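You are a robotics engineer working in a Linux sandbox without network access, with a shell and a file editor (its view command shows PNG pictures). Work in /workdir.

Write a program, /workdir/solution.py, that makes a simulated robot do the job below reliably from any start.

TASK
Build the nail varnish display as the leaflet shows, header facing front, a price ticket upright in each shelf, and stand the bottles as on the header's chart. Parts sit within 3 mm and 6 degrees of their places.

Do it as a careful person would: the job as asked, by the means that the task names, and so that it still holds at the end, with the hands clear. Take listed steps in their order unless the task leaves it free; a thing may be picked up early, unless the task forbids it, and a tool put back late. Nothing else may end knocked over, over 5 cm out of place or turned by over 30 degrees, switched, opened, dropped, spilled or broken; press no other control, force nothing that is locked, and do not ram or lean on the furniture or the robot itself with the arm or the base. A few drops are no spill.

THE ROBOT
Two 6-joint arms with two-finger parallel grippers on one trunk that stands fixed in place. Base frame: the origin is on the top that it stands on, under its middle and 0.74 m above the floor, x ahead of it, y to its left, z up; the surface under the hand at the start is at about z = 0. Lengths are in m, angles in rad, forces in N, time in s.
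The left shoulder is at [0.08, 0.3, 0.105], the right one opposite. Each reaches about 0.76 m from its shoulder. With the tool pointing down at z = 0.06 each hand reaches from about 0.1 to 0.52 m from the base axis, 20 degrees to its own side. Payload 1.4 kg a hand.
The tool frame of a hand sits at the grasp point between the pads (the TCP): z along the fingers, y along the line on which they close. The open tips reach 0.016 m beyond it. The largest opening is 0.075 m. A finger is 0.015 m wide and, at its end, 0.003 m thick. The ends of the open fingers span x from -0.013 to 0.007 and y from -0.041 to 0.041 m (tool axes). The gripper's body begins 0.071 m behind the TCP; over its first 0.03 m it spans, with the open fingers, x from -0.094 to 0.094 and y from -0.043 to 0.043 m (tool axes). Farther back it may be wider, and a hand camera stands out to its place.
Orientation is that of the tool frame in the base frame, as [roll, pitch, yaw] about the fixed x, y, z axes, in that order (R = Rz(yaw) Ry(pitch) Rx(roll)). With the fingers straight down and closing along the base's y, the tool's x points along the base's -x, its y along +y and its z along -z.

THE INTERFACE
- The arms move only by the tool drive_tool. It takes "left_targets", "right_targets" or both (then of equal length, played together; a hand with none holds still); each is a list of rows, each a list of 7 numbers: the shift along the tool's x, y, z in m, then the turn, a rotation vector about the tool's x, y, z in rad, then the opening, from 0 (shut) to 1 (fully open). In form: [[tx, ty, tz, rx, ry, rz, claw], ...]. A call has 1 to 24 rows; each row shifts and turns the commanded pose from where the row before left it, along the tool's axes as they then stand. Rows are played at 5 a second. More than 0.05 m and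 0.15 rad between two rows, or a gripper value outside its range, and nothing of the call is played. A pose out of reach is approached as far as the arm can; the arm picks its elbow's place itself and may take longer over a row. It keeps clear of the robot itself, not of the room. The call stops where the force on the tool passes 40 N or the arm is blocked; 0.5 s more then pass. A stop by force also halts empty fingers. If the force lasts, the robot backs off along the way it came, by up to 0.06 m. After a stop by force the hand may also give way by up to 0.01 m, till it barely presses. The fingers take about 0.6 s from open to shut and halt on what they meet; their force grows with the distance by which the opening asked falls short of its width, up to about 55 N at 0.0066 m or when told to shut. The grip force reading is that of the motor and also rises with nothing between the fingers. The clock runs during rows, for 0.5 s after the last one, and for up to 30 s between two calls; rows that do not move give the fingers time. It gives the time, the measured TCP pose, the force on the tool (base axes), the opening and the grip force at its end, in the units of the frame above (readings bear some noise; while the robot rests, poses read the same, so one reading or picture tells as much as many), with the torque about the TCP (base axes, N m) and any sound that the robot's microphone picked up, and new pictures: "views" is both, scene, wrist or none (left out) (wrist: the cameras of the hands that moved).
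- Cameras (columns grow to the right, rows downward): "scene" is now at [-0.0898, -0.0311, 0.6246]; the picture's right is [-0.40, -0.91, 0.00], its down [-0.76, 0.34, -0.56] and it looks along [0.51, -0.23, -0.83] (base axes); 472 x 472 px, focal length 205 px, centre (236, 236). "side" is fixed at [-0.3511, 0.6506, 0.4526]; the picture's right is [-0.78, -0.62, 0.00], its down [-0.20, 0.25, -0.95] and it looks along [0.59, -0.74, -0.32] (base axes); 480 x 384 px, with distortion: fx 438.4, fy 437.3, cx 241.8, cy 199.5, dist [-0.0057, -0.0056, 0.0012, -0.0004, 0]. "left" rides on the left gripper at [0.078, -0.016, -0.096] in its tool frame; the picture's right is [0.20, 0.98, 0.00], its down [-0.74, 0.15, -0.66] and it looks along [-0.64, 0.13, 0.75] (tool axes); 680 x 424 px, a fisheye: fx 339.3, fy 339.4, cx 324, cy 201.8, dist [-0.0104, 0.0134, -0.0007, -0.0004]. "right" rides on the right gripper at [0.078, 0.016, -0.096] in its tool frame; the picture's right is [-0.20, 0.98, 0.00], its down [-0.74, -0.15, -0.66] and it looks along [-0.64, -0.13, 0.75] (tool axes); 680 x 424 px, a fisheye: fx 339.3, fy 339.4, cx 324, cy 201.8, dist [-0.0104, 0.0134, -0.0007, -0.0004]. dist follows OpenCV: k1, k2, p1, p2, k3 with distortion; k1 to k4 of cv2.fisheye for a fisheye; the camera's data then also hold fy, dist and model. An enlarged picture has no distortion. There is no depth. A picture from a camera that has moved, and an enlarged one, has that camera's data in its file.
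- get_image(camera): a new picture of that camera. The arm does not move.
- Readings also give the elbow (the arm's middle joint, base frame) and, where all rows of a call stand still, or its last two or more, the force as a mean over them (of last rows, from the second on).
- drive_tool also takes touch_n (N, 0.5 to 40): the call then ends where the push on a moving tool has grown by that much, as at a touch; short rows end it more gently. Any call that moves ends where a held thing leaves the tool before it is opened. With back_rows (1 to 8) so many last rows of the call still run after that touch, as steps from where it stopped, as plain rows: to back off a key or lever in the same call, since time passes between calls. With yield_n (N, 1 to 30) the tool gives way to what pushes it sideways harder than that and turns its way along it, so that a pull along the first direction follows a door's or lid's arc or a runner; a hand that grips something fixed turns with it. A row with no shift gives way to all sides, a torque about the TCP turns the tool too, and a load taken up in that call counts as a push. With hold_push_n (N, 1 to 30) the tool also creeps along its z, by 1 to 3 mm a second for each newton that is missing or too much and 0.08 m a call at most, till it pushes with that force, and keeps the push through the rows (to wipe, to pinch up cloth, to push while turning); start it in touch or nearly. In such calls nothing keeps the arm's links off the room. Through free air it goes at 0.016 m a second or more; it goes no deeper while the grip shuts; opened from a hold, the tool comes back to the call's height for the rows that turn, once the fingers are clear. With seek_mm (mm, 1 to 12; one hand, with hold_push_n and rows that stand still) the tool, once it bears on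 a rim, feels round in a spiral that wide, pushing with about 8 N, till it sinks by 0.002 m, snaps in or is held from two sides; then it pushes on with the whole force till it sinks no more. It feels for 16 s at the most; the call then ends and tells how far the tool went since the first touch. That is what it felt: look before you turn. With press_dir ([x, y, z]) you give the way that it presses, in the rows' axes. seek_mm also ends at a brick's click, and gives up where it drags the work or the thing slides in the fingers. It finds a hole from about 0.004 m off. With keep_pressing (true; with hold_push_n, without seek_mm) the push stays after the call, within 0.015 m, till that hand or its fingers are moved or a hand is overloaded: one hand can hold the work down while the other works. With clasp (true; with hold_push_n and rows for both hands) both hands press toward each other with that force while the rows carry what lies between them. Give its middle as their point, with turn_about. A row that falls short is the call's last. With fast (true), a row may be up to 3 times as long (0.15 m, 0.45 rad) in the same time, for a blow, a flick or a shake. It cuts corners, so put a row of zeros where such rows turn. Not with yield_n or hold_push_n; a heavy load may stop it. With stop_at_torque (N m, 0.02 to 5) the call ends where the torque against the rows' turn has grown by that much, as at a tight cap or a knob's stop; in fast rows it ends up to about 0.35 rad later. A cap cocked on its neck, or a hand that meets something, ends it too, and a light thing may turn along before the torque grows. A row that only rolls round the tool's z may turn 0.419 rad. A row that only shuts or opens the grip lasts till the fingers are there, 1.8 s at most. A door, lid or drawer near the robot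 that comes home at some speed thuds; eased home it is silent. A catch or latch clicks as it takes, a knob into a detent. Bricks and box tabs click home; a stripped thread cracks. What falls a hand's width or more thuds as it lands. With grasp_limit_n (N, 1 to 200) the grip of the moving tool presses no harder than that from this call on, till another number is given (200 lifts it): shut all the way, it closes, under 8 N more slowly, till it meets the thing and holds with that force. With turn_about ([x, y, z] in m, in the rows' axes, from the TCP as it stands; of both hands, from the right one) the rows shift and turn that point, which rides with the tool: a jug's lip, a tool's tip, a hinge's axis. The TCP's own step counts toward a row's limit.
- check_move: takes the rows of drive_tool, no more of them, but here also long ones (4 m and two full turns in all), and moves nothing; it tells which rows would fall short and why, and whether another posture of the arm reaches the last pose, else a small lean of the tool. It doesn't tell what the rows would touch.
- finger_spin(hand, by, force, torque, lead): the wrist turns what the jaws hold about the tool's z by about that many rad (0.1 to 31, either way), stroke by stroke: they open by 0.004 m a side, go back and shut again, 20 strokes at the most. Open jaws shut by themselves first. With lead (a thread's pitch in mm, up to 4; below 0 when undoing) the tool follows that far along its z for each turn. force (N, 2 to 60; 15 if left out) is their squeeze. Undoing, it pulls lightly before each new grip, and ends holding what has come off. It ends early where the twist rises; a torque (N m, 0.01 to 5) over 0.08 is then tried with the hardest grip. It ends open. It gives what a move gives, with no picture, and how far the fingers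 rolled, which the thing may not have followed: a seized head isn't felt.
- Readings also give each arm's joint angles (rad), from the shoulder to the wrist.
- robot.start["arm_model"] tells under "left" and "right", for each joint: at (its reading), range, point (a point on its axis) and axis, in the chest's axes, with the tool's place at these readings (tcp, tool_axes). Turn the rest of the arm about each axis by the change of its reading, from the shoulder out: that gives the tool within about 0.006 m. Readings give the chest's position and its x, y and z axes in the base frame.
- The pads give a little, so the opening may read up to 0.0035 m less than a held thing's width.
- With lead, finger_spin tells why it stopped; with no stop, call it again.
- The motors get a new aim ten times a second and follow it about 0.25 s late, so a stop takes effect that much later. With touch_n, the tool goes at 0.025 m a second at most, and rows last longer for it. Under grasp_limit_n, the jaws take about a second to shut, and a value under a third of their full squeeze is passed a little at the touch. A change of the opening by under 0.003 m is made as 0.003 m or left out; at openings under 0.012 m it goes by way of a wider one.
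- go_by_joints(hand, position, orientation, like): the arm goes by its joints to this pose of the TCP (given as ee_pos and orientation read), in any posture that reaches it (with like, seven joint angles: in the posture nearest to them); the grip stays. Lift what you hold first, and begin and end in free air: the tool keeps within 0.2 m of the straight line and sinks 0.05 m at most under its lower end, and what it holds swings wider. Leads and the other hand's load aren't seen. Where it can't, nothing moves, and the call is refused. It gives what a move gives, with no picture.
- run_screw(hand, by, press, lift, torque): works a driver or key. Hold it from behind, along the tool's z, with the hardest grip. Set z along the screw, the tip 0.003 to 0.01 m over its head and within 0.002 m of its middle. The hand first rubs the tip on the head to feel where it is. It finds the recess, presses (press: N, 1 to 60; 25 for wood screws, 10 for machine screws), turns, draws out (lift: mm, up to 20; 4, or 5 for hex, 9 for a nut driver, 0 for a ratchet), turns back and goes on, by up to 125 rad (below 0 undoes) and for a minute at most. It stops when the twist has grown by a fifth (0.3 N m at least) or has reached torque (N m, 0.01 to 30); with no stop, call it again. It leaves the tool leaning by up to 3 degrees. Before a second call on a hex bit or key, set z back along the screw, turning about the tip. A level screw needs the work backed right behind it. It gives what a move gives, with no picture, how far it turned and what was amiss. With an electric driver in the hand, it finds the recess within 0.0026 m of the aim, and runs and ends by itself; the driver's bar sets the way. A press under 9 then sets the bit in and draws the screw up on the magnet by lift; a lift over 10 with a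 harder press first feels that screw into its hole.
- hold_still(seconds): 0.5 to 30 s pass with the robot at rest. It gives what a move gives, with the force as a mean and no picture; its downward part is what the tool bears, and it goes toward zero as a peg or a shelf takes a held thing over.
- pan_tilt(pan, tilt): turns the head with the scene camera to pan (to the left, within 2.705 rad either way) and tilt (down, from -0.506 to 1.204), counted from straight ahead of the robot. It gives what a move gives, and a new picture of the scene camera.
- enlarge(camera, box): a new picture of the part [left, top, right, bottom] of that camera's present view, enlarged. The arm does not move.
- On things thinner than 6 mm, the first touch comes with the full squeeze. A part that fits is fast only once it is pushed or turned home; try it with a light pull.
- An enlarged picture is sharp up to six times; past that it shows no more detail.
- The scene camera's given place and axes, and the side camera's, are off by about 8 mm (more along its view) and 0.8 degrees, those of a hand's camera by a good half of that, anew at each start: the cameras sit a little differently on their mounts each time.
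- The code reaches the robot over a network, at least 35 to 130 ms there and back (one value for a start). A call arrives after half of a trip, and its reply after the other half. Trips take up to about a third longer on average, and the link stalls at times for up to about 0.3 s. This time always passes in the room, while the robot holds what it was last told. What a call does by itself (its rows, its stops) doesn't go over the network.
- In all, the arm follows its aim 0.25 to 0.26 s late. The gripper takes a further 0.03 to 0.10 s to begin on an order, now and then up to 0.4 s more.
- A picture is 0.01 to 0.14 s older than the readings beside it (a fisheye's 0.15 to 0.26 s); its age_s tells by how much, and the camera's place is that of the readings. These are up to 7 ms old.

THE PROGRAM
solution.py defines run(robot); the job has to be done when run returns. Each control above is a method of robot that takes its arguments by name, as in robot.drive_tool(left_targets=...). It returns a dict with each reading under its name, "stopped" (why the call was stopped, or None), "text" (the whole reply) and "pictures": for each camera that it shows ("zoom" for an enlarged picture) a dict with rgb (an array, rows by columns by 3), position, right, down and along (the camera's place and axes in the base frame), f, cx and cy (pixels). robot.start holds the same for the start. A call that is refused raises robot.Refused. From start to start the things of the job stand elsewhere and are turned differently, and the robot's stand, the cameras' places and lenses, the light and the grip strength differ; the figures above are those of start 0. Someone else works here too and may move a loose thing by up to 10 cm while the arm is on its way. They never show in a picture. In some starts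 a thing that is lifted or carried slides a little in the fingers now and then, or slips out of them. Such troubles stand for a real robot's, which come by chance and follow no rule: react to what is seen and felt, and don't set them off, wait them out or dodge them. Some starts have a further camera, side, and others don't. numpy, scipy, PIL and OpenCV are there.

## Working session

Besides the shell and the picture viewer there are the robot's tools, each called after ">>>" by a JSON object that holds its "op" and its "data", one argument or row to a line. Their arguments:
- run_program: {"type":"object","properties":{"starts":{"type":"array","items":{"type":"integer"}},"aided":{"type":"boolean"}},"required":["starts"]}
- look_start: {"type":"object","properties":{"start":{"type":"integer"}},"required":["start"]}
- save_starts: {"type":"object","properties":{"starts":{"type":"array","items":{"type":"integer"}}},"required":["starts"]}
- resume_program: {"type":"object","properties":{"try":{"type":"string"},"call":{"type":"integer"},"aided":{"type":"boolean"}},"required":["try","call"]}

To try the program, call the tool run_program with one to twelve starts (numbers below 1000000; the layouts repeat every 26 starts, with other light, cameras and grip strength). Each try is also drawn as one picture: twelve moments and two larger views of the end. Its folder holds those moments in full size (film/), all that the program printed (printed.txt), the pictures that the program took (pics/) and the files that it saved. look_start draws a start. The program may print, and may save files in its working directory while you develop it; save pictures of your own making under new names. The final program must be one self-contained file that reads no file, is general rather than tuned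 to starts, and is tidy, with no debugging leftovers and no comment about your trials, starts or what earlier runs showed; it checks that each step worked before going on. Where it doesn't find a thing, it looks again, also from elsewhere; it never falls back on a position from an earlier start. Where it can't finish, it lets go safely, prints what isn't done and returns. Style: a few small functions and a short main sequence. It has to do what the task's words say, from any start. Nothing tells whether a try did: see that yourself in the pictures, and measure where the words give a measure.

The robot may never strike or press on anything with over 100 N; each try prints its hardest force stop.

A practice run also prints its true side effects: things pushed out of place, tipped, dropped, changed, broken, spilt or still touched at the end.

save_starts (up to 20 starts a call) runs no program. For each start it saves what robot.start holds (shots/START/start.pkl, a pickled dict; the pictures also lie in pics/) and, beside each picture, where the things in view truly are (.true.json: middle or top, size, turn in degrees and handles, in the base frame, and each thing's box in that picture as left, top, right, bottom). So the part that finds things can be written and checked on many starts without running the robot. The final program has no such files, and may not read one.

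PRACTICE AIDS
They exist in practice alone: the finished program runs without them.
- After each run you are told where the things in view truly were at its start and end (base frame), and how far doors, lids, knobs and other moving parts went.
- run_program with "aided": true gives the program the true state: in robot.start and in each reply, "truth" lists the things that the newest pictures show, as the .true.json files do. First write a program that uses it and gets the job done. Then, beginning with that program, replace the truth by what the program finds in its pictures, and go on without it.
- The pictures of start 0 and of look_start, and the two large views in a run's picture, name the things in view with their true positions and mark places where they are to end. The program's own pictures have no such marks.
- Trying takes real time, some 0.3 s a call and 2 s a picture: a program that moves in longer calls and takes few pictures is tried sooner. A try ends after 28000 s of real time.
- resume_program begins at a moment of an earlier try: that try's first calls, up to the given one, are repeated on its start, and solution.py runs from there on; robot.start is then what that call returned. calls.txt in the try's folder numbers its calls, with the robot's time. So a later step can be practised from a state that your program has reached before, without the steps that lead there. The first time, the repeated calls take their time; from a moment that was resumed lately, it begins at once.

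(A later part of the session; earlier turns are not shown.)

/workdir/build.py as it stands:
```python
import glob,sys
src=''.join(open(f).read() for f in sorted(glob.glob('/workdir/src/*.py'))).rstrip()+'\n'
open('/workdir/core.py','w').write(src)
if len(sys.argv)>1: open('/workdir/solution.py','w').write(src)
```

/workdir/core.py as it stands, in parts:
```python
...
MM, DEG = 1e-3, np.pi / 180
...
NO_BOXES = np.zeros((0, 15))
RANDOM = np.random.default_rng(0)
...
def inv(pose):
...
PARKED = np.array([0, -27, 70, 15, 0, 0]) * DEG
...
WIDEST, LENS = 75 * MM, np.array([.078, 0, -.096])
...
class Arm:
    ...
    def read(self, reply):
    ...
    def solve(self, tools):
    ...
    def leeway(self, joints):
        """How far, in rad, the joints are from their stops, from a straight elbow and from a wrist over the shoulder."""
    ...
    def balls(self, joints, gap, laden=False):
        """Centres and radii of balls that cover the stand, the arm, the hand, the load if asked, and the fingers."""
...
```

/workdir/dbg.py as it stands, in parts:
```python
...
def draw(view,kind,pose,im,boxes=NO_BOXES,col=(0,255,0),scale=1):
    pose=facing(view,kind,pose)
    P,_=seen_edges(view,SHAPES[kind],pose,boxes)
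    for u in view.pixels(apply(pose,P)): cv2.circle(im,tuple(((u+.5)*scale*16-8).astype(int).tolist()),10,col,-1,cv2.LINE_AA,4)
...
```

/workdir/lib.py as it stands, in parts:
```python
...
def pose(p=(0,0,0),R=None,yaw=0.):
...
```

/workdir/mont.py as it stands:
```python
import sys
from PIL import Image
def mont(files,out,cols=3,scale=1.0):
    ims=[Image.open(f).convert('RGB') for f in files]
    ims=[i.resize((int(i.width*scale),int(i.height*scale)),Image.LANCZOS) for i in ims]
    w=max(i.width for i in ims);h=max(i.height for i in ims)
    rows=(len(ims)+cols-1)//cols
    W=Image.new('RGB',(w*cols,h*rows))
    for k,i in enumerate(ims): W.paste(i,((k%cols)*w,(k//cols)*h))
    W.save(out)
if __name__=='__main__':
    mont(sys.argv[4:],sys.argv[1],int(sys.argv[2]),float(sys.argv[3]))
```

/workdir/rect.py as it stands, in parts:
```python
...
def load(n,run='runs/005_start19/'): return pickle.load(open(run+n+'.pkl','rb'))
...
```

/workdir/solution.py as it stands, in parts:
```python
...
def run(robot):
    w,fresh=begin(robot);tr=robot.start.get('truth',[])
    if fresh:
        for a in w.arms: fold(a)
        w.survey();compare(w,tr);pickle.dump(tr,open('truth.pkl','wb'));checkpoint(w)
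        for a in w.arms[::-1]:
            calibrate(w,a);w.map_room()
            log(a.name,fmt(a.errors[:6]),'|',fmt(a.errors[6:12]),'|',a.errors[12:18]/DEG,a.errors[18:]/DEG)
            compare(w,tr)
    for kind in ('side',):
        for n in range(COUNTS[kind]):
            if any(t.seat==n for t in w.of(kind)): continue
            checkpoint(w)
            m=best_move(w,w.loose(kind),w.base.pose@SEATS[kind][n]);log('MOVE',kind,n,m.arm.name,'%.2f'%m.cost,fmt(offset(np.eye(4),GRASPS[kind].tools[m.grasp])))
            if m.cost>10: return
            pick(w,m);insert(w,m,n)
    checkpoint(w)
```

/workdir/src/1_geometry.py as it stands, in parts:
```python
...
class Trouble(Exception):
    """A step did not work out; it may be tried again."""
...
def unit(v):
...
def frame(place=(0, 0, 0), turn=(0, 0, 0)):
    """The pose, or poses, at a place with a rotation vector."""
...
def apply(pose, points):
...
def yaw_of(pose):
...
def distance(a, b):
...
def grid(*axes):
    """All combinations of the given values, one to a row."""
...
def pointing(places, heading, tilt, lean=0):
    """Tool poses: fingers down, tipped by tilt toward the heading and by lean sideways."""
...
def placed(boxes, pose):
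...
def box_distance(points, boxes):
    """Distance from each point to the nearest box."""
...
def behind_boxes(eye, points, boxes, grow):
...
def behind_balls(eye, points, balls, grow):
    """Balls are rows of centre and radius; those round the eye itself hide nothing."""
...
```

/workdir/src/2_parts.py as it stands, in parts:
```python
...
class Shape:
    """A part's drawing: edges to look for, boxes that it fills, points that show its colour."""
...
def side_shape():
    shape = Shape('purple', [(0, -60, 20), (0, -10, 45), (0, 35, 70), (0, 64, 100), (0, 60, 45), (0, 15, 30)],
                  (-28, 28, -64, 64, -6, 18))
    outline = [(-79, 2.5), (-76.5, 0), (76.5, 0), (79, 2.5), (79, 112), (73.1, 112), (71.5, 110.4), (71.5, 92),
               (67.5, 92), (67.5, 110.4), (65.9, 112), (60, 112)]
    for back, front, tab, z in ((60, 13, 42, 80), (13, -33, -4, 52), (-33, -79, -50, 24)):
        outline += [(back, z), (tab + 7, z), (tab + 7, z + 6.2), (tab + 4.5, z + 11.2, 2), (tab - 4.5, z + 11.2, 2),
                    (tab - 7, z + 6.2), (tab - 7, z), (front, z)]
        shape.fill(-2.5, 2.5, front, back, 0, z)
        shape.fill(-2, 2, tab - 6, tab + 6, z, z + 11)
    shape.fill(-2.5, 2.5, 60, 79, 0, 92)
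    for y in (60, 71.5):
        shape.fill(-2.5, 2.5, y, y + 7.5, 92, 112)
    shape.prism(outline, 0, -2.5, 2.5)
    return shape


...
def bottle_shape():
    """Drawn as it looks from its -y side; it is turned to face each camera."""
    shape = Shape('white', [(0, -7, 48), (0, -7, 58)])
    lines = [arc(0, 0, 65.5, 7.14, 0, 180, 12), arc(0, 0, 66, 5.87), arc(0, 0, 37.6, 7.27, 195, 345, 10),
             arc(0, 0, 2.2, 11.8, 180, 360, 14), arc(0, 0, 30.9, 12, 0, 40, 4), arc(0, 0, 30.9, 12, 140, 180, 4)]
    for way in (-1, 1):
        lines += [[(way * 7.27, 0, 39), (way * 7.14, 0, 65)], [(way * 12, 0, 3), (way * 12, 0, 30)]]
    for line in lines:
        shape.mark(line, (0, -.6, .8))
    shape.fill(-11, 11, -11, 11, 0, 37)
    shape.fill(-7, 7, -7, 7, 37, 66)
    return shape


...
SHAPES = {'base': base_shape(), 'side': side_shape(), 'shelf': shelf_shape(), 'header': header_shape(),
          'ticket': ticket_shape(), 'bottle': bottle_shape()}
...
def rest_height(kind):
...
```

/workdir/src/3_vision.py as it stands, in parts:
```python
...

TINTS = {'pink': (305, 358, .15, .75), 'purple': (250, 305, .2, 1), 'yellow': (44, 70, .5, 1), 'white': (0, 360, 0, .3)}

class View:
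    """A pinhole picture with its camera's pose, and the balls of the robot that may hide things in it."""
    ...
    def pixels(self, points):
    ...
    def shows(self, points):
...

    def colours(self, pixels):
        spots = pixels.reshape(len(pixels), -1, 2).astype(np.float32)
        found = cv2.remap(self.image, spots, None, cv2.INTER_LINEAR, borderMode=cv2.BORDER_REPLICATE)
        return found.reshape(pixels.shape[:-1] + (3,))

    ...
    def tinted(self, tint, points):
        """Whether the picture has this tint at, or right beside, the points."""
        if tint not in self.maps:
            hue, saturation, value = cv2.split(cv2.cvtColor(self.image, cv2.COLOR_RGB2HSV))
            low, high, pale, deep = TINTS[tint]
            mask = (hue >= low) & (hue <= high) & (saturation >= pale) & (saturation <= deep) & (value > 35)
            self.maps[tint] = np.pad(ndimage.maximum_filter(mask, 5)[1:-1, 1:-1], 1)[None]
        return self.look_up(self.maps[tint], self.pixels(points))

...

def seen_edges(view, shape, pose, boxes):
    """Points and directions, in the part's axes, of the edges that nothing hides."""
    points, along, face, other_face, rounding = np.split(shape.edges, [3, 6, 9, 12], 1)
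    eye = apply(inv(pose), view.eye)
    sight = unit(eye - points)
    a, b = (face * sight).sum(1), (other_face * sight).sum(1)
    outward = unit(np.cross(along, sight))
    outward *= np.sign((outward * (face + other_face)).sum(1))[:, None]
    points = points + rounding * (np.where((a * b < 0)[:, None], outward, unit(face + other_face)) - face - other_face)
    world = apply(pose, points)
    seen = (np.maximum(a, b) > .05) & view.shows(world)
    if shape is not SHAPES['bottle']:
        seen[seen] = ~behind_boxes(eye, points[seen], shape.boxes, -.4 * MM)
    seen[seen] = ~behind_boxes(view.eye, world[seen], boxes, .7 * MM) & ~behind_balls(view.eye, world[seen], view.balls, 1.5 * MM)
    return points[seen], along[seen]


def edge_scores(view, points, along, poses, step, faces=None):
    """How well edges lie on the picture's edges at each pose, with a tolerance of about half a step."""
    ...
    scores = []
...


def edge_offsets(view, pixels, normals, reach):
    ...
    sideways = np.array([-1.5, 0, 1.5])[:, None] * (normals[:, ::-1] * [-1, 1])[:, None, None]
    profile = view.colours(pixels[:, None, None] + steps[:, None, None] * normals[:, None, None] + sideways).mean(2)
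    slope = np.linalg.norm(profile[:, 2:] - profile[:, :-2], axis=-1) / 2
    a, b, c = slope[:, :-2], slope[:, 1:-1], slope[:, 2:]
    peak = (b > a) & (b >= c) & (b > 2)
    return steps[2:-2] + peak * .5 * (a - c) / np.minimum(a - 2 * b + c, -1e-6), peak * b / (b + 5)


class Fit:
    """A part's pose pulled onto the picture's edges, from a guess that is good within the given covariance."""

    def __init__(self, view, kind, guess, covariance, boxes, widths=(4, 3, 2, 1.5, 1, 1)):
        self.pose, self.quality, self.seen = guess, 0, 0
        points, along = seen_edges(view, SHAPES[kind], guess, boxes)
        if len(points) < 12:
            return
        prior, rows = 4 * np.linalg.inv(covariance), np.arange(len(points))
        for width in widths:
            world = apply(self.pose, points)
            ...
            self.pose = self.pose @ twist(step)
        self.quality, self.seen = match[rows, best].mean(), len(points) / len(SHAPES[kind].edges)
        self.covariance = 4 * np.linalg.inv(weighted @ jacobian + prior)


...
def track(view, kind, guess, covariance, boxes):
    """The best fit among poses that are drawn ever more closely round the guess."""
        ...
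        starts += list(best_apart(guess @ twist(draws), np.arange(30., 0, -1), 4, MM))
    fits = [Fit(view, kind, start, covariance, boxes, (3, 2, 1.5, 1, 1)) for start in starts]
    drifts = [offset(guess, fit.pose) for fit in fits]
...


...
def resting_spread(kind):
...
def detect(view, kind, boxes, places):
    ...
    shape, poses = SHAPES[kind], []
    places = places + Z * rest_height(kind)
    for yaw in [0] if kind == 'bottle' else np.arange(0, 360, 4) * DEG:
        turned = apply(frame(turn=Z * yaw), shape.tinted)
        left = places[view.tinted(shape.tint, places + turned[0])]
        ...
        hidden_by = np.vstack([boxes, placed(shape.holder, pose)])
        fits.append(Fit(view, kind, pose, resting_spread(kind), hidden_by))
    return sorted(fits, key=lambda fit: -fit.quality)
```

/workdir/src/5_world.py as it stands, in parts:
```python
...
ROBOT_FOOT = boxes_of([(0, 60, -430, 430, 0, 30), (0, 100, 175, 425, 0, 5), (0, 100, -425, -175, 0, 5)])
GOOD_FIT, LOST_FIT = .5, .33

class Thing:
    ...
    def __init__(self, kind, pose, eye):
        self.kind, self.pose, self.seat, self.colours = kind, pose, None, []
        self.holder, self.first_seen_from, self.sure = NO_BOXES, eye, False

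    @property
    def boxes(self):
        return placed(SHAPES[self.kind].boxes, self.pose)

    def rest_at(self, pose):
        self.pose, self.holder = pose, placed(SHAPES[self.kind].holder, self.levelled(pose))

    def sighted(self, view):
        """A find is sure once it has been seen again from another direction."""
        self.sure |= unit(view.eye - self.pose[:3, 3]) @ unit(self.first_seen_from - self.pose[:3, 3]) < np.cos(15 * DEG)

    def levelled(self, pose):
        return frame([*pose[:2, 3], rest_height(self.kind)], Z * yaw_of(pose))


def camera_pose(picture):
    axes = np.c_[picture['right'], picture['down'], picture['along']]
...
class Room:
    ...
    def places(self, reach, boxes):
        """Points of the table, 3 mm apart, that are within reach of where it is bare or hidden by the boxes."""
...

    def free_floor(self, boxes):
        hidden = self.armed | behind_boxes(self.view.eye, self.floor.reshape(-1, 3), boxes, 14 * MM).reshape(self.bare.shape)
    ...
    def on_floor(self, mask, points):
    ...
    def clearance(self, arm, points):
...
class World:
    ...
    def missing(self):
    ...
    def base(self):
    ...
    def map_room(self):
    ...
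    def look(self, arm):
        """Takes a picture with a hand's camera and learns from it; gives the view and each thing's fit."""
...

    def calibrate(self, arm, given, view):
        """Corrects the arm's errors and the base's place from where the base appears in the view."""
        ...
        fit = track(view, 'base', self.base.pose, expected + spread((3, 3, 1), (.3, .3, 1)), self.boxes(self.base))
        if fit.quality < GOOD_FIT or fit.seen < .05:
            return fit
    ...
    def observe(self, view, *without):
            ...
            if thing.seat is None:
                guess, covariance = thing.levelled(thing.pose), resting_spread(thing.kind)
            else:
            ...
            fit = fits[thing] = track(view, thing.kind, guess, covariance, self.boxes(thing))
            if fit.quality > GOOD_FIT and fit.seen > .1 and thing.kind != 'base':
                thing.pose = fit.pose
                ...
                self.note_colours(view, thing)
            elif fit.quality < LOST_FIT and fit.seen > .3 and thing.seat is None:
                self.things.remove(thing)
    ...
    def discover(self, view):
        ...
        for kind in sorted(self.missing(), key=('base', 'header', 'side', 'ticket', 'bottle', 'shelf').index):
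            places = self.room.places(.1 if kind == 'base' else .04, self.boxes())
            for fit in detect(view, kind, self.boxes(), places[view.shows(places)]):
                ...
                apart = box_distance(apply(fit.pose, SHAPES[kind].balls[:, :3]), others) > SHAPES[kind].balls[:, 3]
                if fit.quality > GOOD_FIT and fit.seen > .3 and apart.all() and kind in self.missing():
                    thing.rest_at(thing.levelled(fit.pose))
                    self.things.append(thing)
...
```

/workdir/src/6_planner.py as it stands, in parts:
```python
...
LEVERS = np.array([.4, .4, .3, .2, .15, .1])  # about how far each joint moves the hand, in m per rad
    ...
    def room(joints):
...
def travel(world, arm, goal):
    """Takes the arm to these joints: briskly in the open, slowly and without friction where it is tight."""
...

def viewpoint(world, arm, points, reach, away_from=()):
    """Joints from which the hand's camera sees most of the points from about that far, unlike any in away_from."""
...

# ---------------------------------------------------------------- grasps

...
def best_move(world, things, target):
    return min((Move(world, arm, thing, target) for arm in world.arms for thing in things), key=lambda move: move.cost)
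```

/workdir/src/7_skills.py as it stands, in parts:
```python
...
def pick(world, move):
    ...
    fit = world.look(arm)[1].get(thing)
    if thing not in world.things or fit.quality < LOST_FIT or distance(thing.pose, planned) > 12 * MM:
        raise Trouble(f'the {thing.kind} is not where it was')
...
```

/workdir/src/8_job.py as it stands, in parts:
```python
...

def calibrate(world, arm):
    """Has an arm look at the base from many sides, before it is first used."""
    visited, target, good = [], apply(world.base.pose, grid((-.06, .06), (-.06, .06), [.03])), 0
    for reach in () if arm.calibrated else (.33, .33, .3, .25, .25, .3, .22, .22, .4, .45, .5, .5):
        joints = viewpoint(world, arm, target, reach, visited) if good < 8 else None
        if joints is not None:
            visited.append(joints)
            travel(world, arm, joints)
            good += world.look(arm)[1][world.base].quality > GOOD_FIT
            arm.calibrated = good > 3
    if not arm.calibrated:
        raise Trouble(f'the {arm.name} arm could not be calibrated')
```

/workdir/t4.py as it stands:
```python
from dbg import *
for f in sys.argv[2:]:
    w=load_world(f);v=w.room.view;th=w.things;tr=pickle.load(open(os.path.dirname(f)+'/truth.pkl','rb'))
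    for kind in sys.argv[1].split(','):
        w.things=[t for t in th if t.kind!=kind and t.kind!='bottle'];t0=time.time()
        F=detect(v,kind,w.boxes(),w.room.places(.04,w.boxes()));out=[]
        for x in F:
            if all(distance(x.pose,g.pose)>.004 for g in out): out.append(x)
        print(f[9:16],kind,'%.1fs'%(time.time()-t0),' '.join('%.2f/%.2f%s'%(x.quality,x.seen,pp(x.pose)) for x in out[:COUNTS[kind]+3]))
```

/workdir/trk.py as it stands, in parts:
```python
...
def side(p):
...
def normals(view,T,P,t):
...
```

```bash
cd /workdir; cut -c1-230 runs/014_*/log.txt
```

```text
  20   13 c13 survey missing ['side']
  20   13 c13 err ba(-5,2) si(100,-13) si(107,43) sh(-5,2) sh(-5,1) sh(-7,2) he(-6,1) ti(-3,2) ti(-3,1) ti(-5,3) bo(-4,2) bo(-4,2) bo(-4,1) bo(-4,2) bo(-4,3) bo(-3,1)
  20   13 c13 CHECKPOINT
  29   32 c16 look 002 right ba:0.78/0.67 
  35   40 c19 look 003 right ba:0.83/0.53 
  40   48 c22 look 004 right ba:0.77/0.60 
  43   52 c24 look 005 right ba:0.77/0.63 
  47   56 c26 look 006 right ba:0.78/0.51 he:0.82/0.49 bo:0.71/1.00 bo:0.77/1.00 bo:0.55/0.82 sh:0.88/0.68 sh:0.80/0.78 
  52   60 c28 look 007 right ba:0.76/0.53 he:0.82/0.65 bo:0.71/0.94 bo:0.70/0.66 bo:0.70/0.97 sh:0.72/0.83 sh:0.84/0.83 sh:0.79/0.83 
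  57   67 c30 look 008 right ba:0.81/0.44 he:0.82/0.36 si:0.64/0.16 ti:0.80/0.32 ti:0.74/0.53 bo:0.73/0.82 sh:0.88/0.68 sh:0.77/0.31 
  61   71 c32 look 009 right ba:0.80/0.62 he:0.85/0.54 si:0.46/0.32 ti:0.78/0.58 bo:0.54/0.34 bo:0.58/0.80 bo:0.34/0.33 bo:0.89/0.20 bo:0.62/1.00 sh:0.88/0.44 
  62   71 c32 right -8.1 -1.0 0.1 -0.8 -1.1 -0.3 | -1.5 -0.5 2.1 -0.1 0.1 0.3 | [-0.38   0.315  0.502 -1.022  2.072  0.948] [-0.071  0.095 -0.036 -0.094  0.067 -0.045]
  62   71 c32 err ba(-6,2) si(106,-3) si(113,53) sh(-5,-0) sh(-3,3) sh(-8,1) he(-4,1) ti(-3,2) ti(-2,-1) ti(-2,-2) bo(-8,5) bo(-4,2) bo(-4,1) bo(-7,3) bo(-6,4) bo(-3,1)
  71   88 c36 look 010 left ba:0.75/0.63 
  76   96 c39 look 011 left ba:0.80/0.57 
  80  101 c41 look 012 left ba:0.73/0.68 
  83  105 c43 look 013 left ba:0.75/0.50 
  87  110 c45 look 014 left ba:0.72/0.56 he:0.80/0.47 si:0.35/0.43 ti:0.67/0.54 ti:0.60/0.20 ti:0.87/0.41 bo:0.84/0.11 bo:0.66/0.78 bo:0.62/1.00 bo:0.72/0.45 sh:0.75/0.83 sh:0.63/0.25 sh:0.48/0.22 si:0.61/0.29 
  95  117 c47 look 015 left ba:0.58/0.59 he:0.81/0.19 si:0.31/0.49 ti:0.47/0.44 ti:0.68/0.41 ti:0.47/0.47 bo:0.66/0.16 bo:0.65/0.82 bo:0.76/0.55 bo:0.67/0.32 bo:0.54/0.72 bo:0.64/1.00 bo:0.75/0.12 sh:0.62/0.81 sh:0.69/0.20 si:0.23
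 101  125 c49 look 016 left ba:0.74/0.51 ti:0.79/0.57 bo:0.54/1.00 bo:0.51/0.25 bo:0.52/0.46 bo:0.74/0.30 bo:0.61/1.00 si:0.40/0.14 
 105  130 c51 look 017 left ba:0.73/0.48 he:0.81/0.46 ti:0.80/0.21 bo:0.48/0.21 sh:0.83/0.68 sh:0.75/0.22 
 106  130 c51 left 4.2 3.5 3.5 0.3 -1.0 -0.6 | -4.8 0.5 5.3 -0.0 0.2 0.5 | [0.084 0.18  1.84  0.894 0.69  2.626] [-0.113  0.025  0.137 -0.076 -0.127 -0.127]
 106  130 c51 err ba(-7,6) si(-4,-71) si(3,-15) sh(-4,3) sh(-3,7) sh(-9,5) he(-6,4) ti(-4,-4) ti(-5,-2) ti(-3,-1) bo(-10,9) bo(-5,6) bo(-4,1) bo(-8,6) bo(-8,8) bo(-3,1)
 106  130 c51 CHECKPOINT
 106  130 c51 MOVE side 0 right 1.49 -0.0 39.9 70.1 -104.1 104.1 37.9
 114  146 c56 look 018 right ti:0.80/0.60 ti:0.79/0.60 sh:0.00/0.06 si:0.42/0.27 
 118  152 c58   settle 2 -0.4 0.4 -0.6 -0.0 0.1 -0.2
 122  162 c61   settle 3 -0.2 0.2 1.2 0.1 0.2 -0.0
 129  166 c64 look 019 right si*:0.69/0.26 ti:0.82/0.09 ti:0.76/0.60 
```

```bash
cd /workdir; python3 mont.py pics/m1.png 3 0.9 runs/014_*/looks/{009,014,015,016,018,019}.jpg
```

```text
(no output)
```

View /workdir/pics/m1.png

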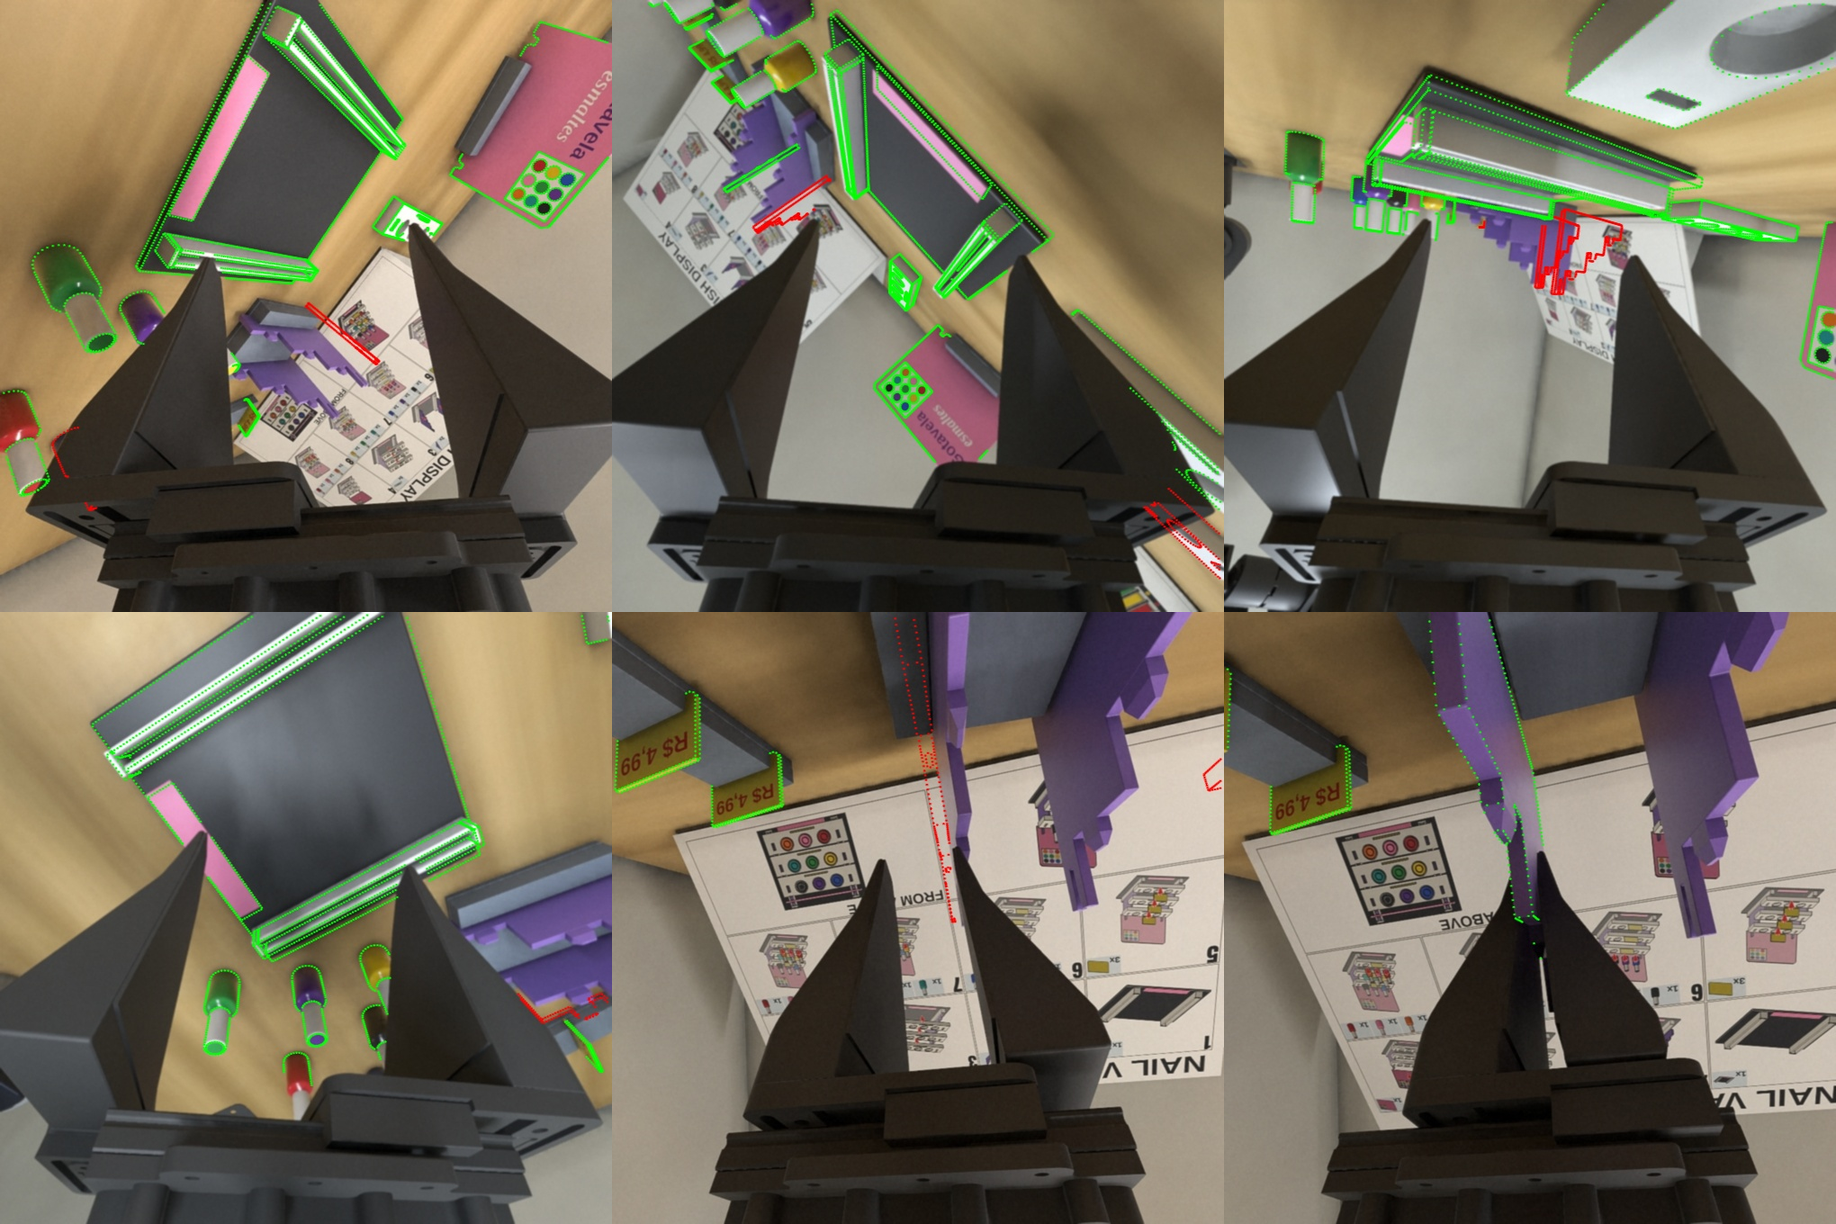

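```bash
cd /workdir; python3 - <<'EOF'
p='src/3_vision.py';s=open(p).read()
s=s.replace('''    profile = view.colours(pixels[:, None, None] + steps[:, None, None] * normals[:, None, None] + sideways).mean(2)
    slope = np.linalg.norm(profile[:, 2:] - profile[:, :-2], axis=-1) / 2
    a, b, c = slope[:, :-2], slope[:, 1:-1], slope[:, 2:]
    peak = (b > a) & (b >= c) & (b > 2)
    return steps[2:-2] + peak * .5 * (a - c) / np.minimum(a - 2 * b + c, -1e-6), peak * b / (b + 5)
''','''    patch = view.colours(pixels[:, None, None] + steps[:, None, None] * normals[:, None, None] + sideways)
    slope = np.linalg.norm((patch[:, 2:] - patch[:, :-2]).mean(2), axis=-1) / 2
    askew = np.linalg.norm(patch[:, 2:-2, 2] - patch[:, 2:-2, 0], axis=-1) / 3
    a, b, c = slope[:, :-2], slope[:, 1:-1], slope[:, 2:]
    peak = (b > a) & (b >= c) & (b > 1)
    weights = peak * b / (b + 2.5) * b ** 2 / (b ** 2 + 6 * askew ** 2 + 1e-6)
    return steps[2:-2] + peak * .5 * (a - c) / np.minimum(a - 2 * b + c, -1e-6), weights
''')
s=s.replace('''    """A part's pose pulled onto the picture's edges, from a guess that is good within the given covariance."""

    def __init__(self, view, kind, guess, covariance, boxes, widths=(4, 3, 2, 1.5, 1, 1)):
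        self.pose, self.quality, self.seen = guess, 0, 0
        points, along = seen_edges(view, SHAPES[kind], guess, boxes)
''','''    """A part's pose pulled from a start onto the picture's edges, and toward a guess that has the given covariance."""

    def __init__(self, view, kind, start, guess, covariance, boxes):
        self.pose, self.quality, self.seen, shape = start, 0, 0, SHAPES[kind]
        points, along = seen_edges(view, shape, start, boxes)
''')
s=s.replace("for width in widths:","for width in (3, 2, 1.5, 1, 1):")
s=s.replace('''        self.quality, self.seen = match[rows, best].mean(), len(points) / len(SHAPES[kind].edges)
''','''        spots = apply(self.pose, shape.tinted)
        tinted = view.tinted(shape.tint, spots[view.sees(spots, boxes)])
        self.quality = match[rows, best].mean() * min(1, (tinted.sum() + 2) / (.85 * len(tinted) + 2))
        self.seen = len(points) / len(shape.edges)
''')
s=s.replace('''    def colours(self, pixels):''','''    def sees(self, points, boxes):
        seen = self.shows(points)
        seen[seen] = ~behind_boxes(self.eye, points[seen], boxes, .7 * MM) & ~behind_balls(self.eye, points[seen], self.balls, 1.5 * MM)
        return seen

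    def colours(self, pixels):''')
s=s.replace('''    world = apply(pose, points)
    seen = (np.maximum(a, b) > .05) & view.shows(world)
    if shape''','''    seen = np.maximum(a, b) > .05
    seen[seen] = view.sees(apply(pose, points[seen]), boxes)
    if shape''')
s=s.replace('''    seen[seen] = ~behind_boxes(view.eye, world[seen], boxes, .7 * MM) & ~behind_balls(view.eye, world[seen], view.balls, 1.5 * MM)
''','')
s=s.replace("Fit(view, kind, start, covariance, boxes, (3, 2, 1.5, 1, 1))","Fit(view, kind, start, guess, covariance, boxes)")
s=s.replace("Fit(view, kind, pose, resting_spread(kind), hidden_by)","track(view, kind, pose, resting_spread(kind) / 4, hidden_by)")
open(p,'w').write(s)
p='src/2_parts.py';s=open(p).read()
s=s.replace("Shape('purple', [(0, -60, 20), (0, -10, 45), (0, 35, 70), (0, 64, 100), (0, 60, 45), (0, 15, 30)],\n                  (-28, 28, -64, 64, -6, 18))",
"Shape('purple', [(0, y, z) for y, top in ((-74, 22), (-50, 31), (-28, 48), (-4, 59), (18, 76), (42, 87), (75, 108))\n                             for z in np.linspace(21, top, top // 25 + 1)], (-28, 28, -64, 64, -6, 18))")
s=s.replace("[(0, -7, 48), (0, -7, 58)]","grid((-4, 0, 4), (-6,), (43, 49, 55))")
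open(p,'w').write(s)
EOF
python3 build.py
cat > t7.py <<'EOF'
from dbg import *
def load_look(f):
    d=pickle.load(open(f,'rb'));K=np.array([[d['focal'],0,d['centre'][0]],[0,d['focal'],d['centre'][1]],[0,0,1]])
    return d,View(cv2.imdecode(d['rgb'],1),d['pose'],K,d['balls'])
if __name__=='__main__':
  for f in sys.argv[1:]:
    d,v=load_look(f);o=[];t0=time.time()
    for (k,P,q,seat,held),B in zip(d['fits'],d['boxes']):
        x=track(v,k,P,resting_spread(k),B)
        if x.seen>.1:
            wrong=[track(v,k,frame(Z*0+[*RANDOM.choice([-1,1],2)*.022,0])@P@frame(turn=Z*.3),resting_spread(k),B) for _ in range(2)]
            o.append('%s:%.2f/%.1f[%.2f]'%(k[:2],x.quality,x.seen,max(y.quality*(y.seen>.1) for y in wrong)))
    print(f[-7:-4],' '.join(o),'%.1fs'%((time.time()-t0)/3))
EOF
python3 t7.py runs/014_*/looks/0{06,07,08,09,14,15,16,17,18,19}.pkl; python3 t4.py side,bottle runs/014_*/w13.pkl runs/012_start{22,3}/w0.pkl | cut -c1-420
```

```text
006 ba:0.77/0.5[0.13] he:0.82/0.5[0.41] bo:0.50/1.0[0.13] bo:0.79/1.0[0.15] bo:0.47/0.8[0.04] sh:0.82/0.7[0.12] sh:0.75/0.8[0.24] 0.8s
007 ba:0.76/0.5[0.12] he:0.81/0.7[0.64] bo:0.44/1.0[0.18] bo:0.68/0.7[0.06] bo:0.29/1.0[0.27] sh:0.66/0.8[0.30] sh:0.80/0.8[0.13] sh:0.74/0.8[0.26] 0.9s
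008 ba:0.81/0.5[0.06] he:0.80/0.4[0.62] si:0.08/0.2[0.06] ti:0.77/0.3[0.21] ti:0.75/0.4[0.16] bo:0.71/0.8[0.16] sh:0.83/0.7[0.12] sh:0.74/0.3[0.12] 0.7s
009 ba:0.78/0.6[0.10] he:0.86/0.5[0.36] si:0.14/0.3[0.14] ti:0.69/0.6[0.25] bo:0.50/0.3[0.08] bo:0.55/0.8[0.10] bo:0.31/0.3[0.00] bo:0.78/0.2[0.00] bo:0.13/1.0[0.02] sh:0.81/0.4[0.09] 0.7s
014 ba:0.71/0.6[0.07] he:0.82/0.5[0.61] si:0.10/0.4[0.13] ti:0.64/0.5[0.61] ti:0.52/0.2[0.53] ti:0.83/0.4[0.72] bo:0.59/0.8[0.41] bo:0.51/1.0[0.46] bo:0.64/0.4[0.63] sh:0.67/0.8[0.23] sh:0.62/0.3[0.32] sh:0.39/0.2[0.23] si:0.54/0.3[0.26] 1.0s
015 ba:0.55/0.6[0.18] he:0.85/0.2[0.41] si:0.07/0.6[0.17] ti:0.49/0.1[0.00] ti:0.51/0.3[0.00] bo:0.52/0.2[0.32] bo:0.58/0.8[0.44] bo:0.73/0.3[0.06] bo:0.71/0.6[0.15] bo:0.48/0.3[0.31] bo:0.48/0.7[0.44] bo:0.62/1.0[0.25] sh:0.60/0.8[0.44] sh:0.71/0.2[0.10] si:0.28/0.5[0.26] 0.9s
016 ba:0.79/0.5[0.07] ti:0.78/0.5[0.23] bo:0.53/1.0[0.04] bo:0.50/0.3[0.06] bo:0.45/0.4[0.17] bo:0.71/0.3[0.00] bo:0.60/1.0[0.14] si:0.27/0.1[0.19] 0.5s
017 ba:0.72/0.5[0.05] he:0.83/0.5[0.51] ti:0.82/0.2[0.41] bo:0.49/0.2[0.42] sh:0.77/0.7[0.15] sh:0.72/0.2[0.20] 0.5s
018 ti:0.83/0.6[0.17] ti:0.79/0.6[0.19] si:0.59/0.2[0.13] 0.2s
019 si:0.59/0.3[0.11] ti:0.75/0.6[0.16] 0.2s
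start19 side 1.5s 0.61/0.58(411 -107 6 y-97) 0.57/0.37(515 -121 6 y78) 0.53/0.38(506 -120 6 y78) 0.52/0.42(488 -117 6 y78) 0.51/0.43(497 -119 6 y78)
start19 bottle 1.4s 0.60/1.00(227 -243 0 y-129) 0.60/1.00(289 -226 -0 y-122) 0.58/1.00(164 -57 0 y-105) 0.58/1.00(256 -163 0 y-117) 0.57/1.00(281 -100 0 y-106) 0.57/1.00(289 -282 -0 y-128) 0.57/1.00(224 -89 -0 y-108) 0.53/1.00(159 -249 0 y-137) 0.52/1.00(168 -175 0 y-126) 0.36/0.85(330 -39 0 y-97) 0.36/0.79(338 -24 -0 y-94) 0.31/0.84(302 -39 0 y-97)
start22 side 1.5s 0.53/0.35(533 -552 6 y51) 0.52/0.35(524 -546 6 y51) 0.50/0.34(518 -542 6 y52) 0.49/0.58(417 -514 5 y-96) 0.49/0.34(540 -559 6 y51)
start22 bottle 1.4s 0.82/0.15(529 -561 -0 y-130) 0.68/0.17(537 -568 0 y-129) 0.63/0.70(102 -510 0 y-157) 0.58/1.00(103 -633 0 y-161) 0.56/1.00(272 -519 0 y-142) 0.55/1.00(260 -627 0 y-149) 0.55/1.00(176 -569 0 y-153) 0.55/1.00(265 -445 1 y-138) 0.52/1.00(186 -421 0 y-143) 0.49/1.00(297 -570 0 y-143) 0.49/1.00(220 -378 -0 y-136) 0.33/1.00(589 186 -0 y-72)
start3/ side 1.5s 0.61/0.45(433 -64 6 y84) 0.61/0.45(443 -65 6 y84) 0.60/0.42(424 -62 6 y84) 0.58/0.44(459 -67 6 y83) 0.54/0.41(413 -60 6 y84)
start3/ bottle 1.4s 0.62/1.00(253 -290 -0 y-131) 0.61/1.00(194 -96 0 y-110) 0.61/1.00(252 -138 0 y-113) 0.60/1.00(210 -20 0 y-95) 0.59/1.00(194 -161 0 y-121) 0.58/1.00(308 -204 -0 y-118) 0.58/1.00(265 -26 -0 y-95) 0.40/0.83(416 32 -0 y-87) 0.37/0.85(389 32 0 y-87) 0.36/0.86(320 32 -0 y-87) 0.35/0.84(311 32 0 y-87) 0.35/0.85(398 32 -0 y-87)
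```

```bash
cd /workdir; python3 - <<'EOF'
p='src/3_vision.py';s=open(p).read()
a=s.index('def seen_edges');b=s.index('def edge_scores')
s=s[:a]+'''def seen_edges(view, shape, pose, boxes):
    """Points and directions, in the part's axes, of the edges in view, and their share of those that face the camera."""
    points, along, face, other_face, rounding = np.split(shape.edges, [3, 6, 9, 12], 1)
    eye = apply(inv(pose), view.eye)
    sight = unit(eye - points)
    a, b = (face * sight).sum(1), (other_face * sight).sum(1)
    outward = unit(np.cross(along, sight))
    outward *= np.sign((outward * (face + other_face)).sum(1))[:, None]
    points = points + rounding * (np.where((a * b < 0)[:, None], outward, unit(face + other_face)) - face - other_face)
    turned_to = np.maximum(a, b) > .05
    if shape is not SHAPES['bottle']:
        turned_to &= ~behind_boxes(eye, points, shape.boxes, -.4 * MM)
    seen = np.flatnonzero(turned_to)[view.sees(apply(pose, points[turned_to]), boxes)]
    return points[seen], along[seen], len(seen) / max(1, turned_to.sum())


'''+s[b:]
s=s.replace("        points, along = seen_edges(view, shape, start, boxes)","        points, along, share = seen_edges(view, shape, start, boxes)")
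s=s.replace("self.seen = len(points) / len(shape.edges)","self.seen = share")
s=s.replace("    points, along = seen_edges(view, SHAPES[kind], guess, boxes)","    points, along, _ = seen_edges(view, SHAPES[kind], guess, boxes)")
s=s.replace("'white': (0, 360, 0, .3)}","'white': (0, 360, 0, .3),\n         'any': (0, 360, 0, 1)}").replace("(value > 35)","(value > 25)")
s=s.replace("    places = places + Z * rest_height(kind)\n","    places = places + Z * rest_height(kind)\n    places = places[box_distance(places, boxes) > 8 * MM]\n")
open(p,'w').write(s)
p='src/2_parts.py';s=open(p).read()
s=s.replace("Shape('white', grid((-4, 0, 4), (-6,), (43, 49, 55)))","Shape('any', [(0, 0, 50)])")
open(p,'w').write(s)
p='src/5_world.py';s=open(p).read()
s=s.replace("GOOD_FIT, LOST_FIT = .5, .33","GOOD_FIT, LOST_FIT = .45, .3")
s=s.replace("fit.seen < .05","fit.seen < .1").replace("fit.seen > .1 and thing.kind","fit.seen > .25 and thing.kind").replace("fit.seen > .3 and thing.seat","fit.seen > .5 and thing.seat").replace("fit.seen > .3 and apart","fit.seen > .5 and apart")
s=s.replace(".1 if kind == 'base' else .04","{'base': .1, 'bottle': .02}.get(kind, .04)")
open(p,'w').write(s)
EOF
sed -i 's/P,_=seen_edges/P,_,_=seen_edges/' dbg.py; python3 build.py; sed -i "s/w.room.places(.04,/w.room.places(.02 if kind=='bottle' else .04,/" t4.py
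python3 t7.py runs/014_*/looks/0{06,07,09,18,19}.pkl; python3 t4.py side,bottle runs/014_*/w13.pkl runs/012_start{22,3}/w0.pkl | cut -c1-420
```

```text
006 ba:0.77/0.9[0.13] he:0.82/0.6[0.41] bo:0.69/1.0[0.26] bo:0.79/1.0[0.21] bo:0.47/0.8[0.19] sh:0.82/1.0[0.12] sh:0.75/0.9[0.24] 0.8s
007 ba:0.76/0.9[0.12] he:0.81/0.8[0.64] bo:0.70/1.0[0.19] bo:0.75/0.7[0.23] bo:0.69/1.0[0.27] sh:0.66/1.0[0.30] sh:0.80/1.0[0.13] sh:0.74/1.0[0.26] 0.9s
009 ba:0.78/1.0[0.07] he:0.86/0.7[0.46] si:0.13/1.0[0.22] ti:0.69/0.8[0.24] bo:0.50/0.3[0.39] bo:0.55/0.8[0.19] bo:0.31/0.3[0.13] bo:0.78/0.2[0.28] bo:0.61/1.0[0.20] sh:0.81/0.6[0.14] 0.8s
018 ti:0.83/0.8[0.10] ti:0.78/0.8[0.18] sh:0.06/0.1[0.08] si:0.12/0.4[0.06] 0.2s
019 si:0.59/0.4[0.09] ti:0.86/0.1[0.11] ti:0.75/0.8[0.16] 0.2s
start19 side 1.5s 0.61/0.84(411 -107 6 y-97) 0.57/1.00(515 -121 6 y78) 0.53/1.00(506 -120 6 y78) 0.52/1.00(488 -117 6 y78) 0.51/1.00(497 -119 6 y78)
start19 bottle 1.5s 0.60/1.00(227 -243 0 y-129) 0.60/1.00(169 -176 -0 y-126) 0.60/1.00(289 -226 -0 y-122) 0.58/1.00(164 -57 0 y-105) 0.58/1.00(160 -250 -0 y-137) 0.57/1.00(281 -100 0 y-106) 0.57/1.00(256 -163 -0 y-117) 0.57/1.00(289 -282 -0 y-128) 0.57/1.00(224 -89 -0 y-108) 0.35/1.00(552 35 0 y-88) 0.33/1.00(566 36 -0 y-88) 0.33/1.00(574 36 -0 y-88)
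start22 side 1.9s 0.53/1.00(533 -552 6 y51) 0.52/1.00(524 -546 6 y51) 0.50/1.00(518 -542 6 y52) 0.50/0.84(417 -514 5 y-96) 0.49/1.00(540 -559 6 y51)
start22 bottle 1.7s 0.92/0.11(533 -560 0 y-129) 0.63/0.70(102 -510 0 y-157) 0.58/1.00(103 -633 0 y-161) 0.56/1.00(272 -519 0 y-142) 0.55/1.00(260 -627 0 y-149) 0.55/1.00(176 -569 0 y-153) 0.55/0.28(539 -569 -0 y-130) 0.54/1.00(265 -445 1 y-138) 0.52/1.00(187 -421 0 y-143) 0.51/1.00(220 -378 0 y-137) 0.49/1.00(297 -570 0 y-143) 0.30/1.00(20 -37 0 y-88)
start3/ side 1.6s 0.61/1.00(433 -64 6 y84) 0.61/1.00(443 -65 6 y84) 0.60/1.00(424 -62 6 y84) 0.58/1.00(459 -67 6 y83) 0.54/1.00(413 -60 6 y84)
start3/ bottle 1.5s 0.62/1.00(192 26 0 y-86) 0.61/1.00(253 -290 -0 y-131) 0.61/1.00(194 -96 0 y-110) 0.61/1.00(252 -138 0 y-113) 0.61/1.00(210 -20 0 y-95) 0.59/1.00(194 -161 0 y-121) 0.58/1.00(157 -35 -0 y-100) 0.58/1.00(308 -204 -0 y-118) 0.58/1.00(265 -26 -0 y-95) 0.33/1.00(428 -128 0 y-105) 0.31/1.00(382 -123 -0 y-106) 0.31/1.00(350 -120 -0 y-107)
```

```bash
cd /workdir; python3 - <<'EOF'
p='src/5_world.py';s=open(p).read()
s=s.replace("self.holder, self.first_seen_from, self.sure = NO_BOXES, eye, False","self.holder, self.first_seen_from, self.sure, self.vagueness = NO_BOXES, eye, False, np.inf")
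a=s.index("    def rest_at(self, pose):");b=s.index("def camera_pose")
s=s[:a]+'''    @property
    def levelled(self):
        return frame([*self.pose[:2, 3], rest_height(self.kind)], Z * yaw_of(self.pose))

    def sighted(self, view, pose):
        """Takes a pose that is news, or seen from nearer and steeper. A find is sure once it is seen from a second side."""
        sight = view.eye - pose[:3, 3]
        self.sure |= unit(sight) @ unit(self.first_seen_from - pose[:3, 3]) < np.cos(15 * DEG)
        vagueness = max(.3, sight @ sight / max(sight[2], MM))
        if vagueness < 1.2 * self.vagueness or distance(pose, self.pose) > 8 * MM * vagueness / .5 or self.seat is not None:
            self.pose, self.vagueness = pose, vagueness
            self.holder = placed(SHAPES[self.kind].holder, self.levelled) if self.seat is None else NO_BOXES


'''+s[b:]
s=s.replace("thing.levelled(thing.pose), resting","thing.levelled, resting")
s=s.replace('''            if fit.quality > GOOD_FIT and fit.seen > .25 and thing.kind != 'base':
                thing.pose = fit.pose
                thing.sighted(view)
                if thing.seat is None:
                    thing.rest_at(fit.pose)
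''','''            if fit.quality > GOOD_FIT and fit.seen > (.15 if thing.sure else .5) and thing.kind != 'base':
                thing.sighted(view, fit.pose)
''')
s=s.replace("thing.rest_at(thing.levelled(fit.pose))","thing.sighted(view, thing.levelled)")
s=s.replace('''    def free_floor(self, boxes):''','''    def hiding_places(self, boxes):
        """Points of the table where the mosaic shows something else, and where nothing known stands."""
        points = self.places(.03, boxes)[::23]
        return points[~self.on_floor(self.bare, points) & (box_distance(points, boxes) > 15 * MM)]

    def free_floor(self, boxes):''')
open(p,'w').write(s)

p='src/6_planner.py';s=open(p).read()
a=s.index("def viewpoint");b=s.index("# ---------------------------------------------------------------- grasps")
s=s[:a]+'''def viewpoints(world, arm, points, reach, subject=None):
    """Joints from which the hand's camera looks at the points from about that far, and how good each view is."""
    count, boxes = 4000, world.boxes(arm.load)
    tools = pointing(np.zeros(3), *(RANDOM.uniform(*limits, count) * DEG for limits in ((-150, 150), (-20, 70), (-45, 45))))
    sight = RANDOM.normal([-.47, 0, .88], [.05, .12, 0], (count, 3)) * reach * RANDOM.uniform(.85, 1.25, (count, 1))
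    tools[:, :3, 3] = points.mean(0) - (tools[:, :3, :3] @ (LENS + sight)[..., None])[..., 0]
    steep = unit((tools @ np.r_[LENS, 1])[:, :3] - points.mean(0))[:, 2]
    joints = arm.solve(tools)
    chosen = np.flatnonzero((arm.leeway(joints) > 8 * DEG) & (steep > .42))[:400]
    chosen = chosen[clearance(world, arm, joints[chosen], arm.gap, boxes, True) > (30 if arm.calibrated else 65) * MM][:80]
    boxes = world.boxes(arm.load, subject)
    hidden = np.array([behind_boxes(apply(tool, LENS), points, boxes, 0).mean() for tool in tools[chosen]])
    return joints[chosen], .3 * steep[chosen] - hidden - .3 * np.linalg.norm((joints[chosen] - arm.joints) * LEVERS, axis=1)


'''+s[b:]
s=s.replace("for arm in world.arms for thing in things)","for arm in world.arms if arm.calibrated for thing in things)")
open(p,'w').write(s)

p='src/8_job.py';s=open(p).read()
a=s.index("def calibrate")
s=s[:a]+'''def calibrate(world, arm):
    """Has an arm look at the base from many sides. An arm that gets too few good views is not used."""
    visited, target, good = [PARKED], apply(world.base.pose, grid((-.06, .06), (-.06, .06), [.03])), 0
    for reach in (.33, .33, .3, .25, .25, .3, .22, .22, .36, .4, .44, .48, .5):
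        joints, scores = viewpoints(world, arm, target, reach)
        if len(joints) and good < 8:
            visited.append(joints[np.argmax(scores + .5 * np.linalg.norm(joints[:, None] - visited, axis=-1).min(1))])
            try:
                travel(world, arm, visited[-1])
            except Trouble:
                continue
            good += world.look(arm)[1][world.base].quality > GOOD_FIT
            arm.calibrated = good > 3


def inspect(world, points, subject=None):
    """Looks at the points with the hand that gets the best view of them, if any does."""
    views = [(score - .6 * reach, arm, joints) for arm in world.arms if arm.calibrated for reach in (.22, .3, .42)
             for joints, score in zip(*viewpoints(world, arm, points, reach, subject))]
    if views:
        _, arm, joints = max(views, key=lambda view: view[0])
        travel(world, arm, joints)
        return world.look(arm)[0]


def take_stock(world):
    """Looks round until every part is known, and has been seen from two sides."""
    unsearched = world.room.hiding_places(world.boxes())
    for _ in range(20):
        doubtful = [thing for thing in world.things if not thing.sure]
        if doubtful:
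            inspect(world, apply(doubtful[0].pose, SHAPES[doubtful[0].kind].balls[:, :3]), doubtful[0])
            world.things = [thing for thing in world.things if thing.sure or thing is not doubtful[0]]
        elif not world.missing():
            return world.map_room()
        elif len(unsearched):
            near = np.linalg.norm(unsearched[:, None] - unsearched, axis=-1) < .08
            patch = near[np.argmax(near.sum(1) / (.3 + box_distance(unsearched, world.boxes())))]
            view = inspect(world, unsearched[patch] + Z * .01)
            seen = patch & view.sees(unsearched + Z * .01, world.boxes()) if view else patch
            unsearched = unsearched[~(seen if seen.sum() > 3 else patch)]
    raise Trouble('not found: ' + ', '.join(world.missing()))


'''
open(p,'w').write(s)
p='src/7_skills.py';s=open(p).read()
s=s.replace("fit.quality < LOST_FIT or distance","fit.quality < GOOD_FIT or distance")
open(p,'w').write(s)
EOF
python3 build.py; sed -i 's/^            compare(w,tr)$/        take_stock(w);compare(w,tr)/; s/for kind in (.side.,):/for kind in SEATS:/' solution.py; cat solution.py | sed -n 5,14p
```

```text
    if fresh:
        for a in w.arms: fold(a)
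        w.survey();compare(w,tr);pickle.dump(tr,open('truth.pkl','wb'));checkpoint(w)
        for a in w.arms[::-1]:
            calibrate(w,a);w.map_room()
            log(a.name,fmt(a.errors[:6]),'|',fmt(a.errors[6:12]),'|',a.errors[12:18]/DEG,a.errors[18:]/DEG)
        take_stock(w);compare(w,tr)
    for kind in SEATS:
        for n in range(COUNTS[kind]):
            if any(t.seat==n for t in w.of(kind)): continue
```

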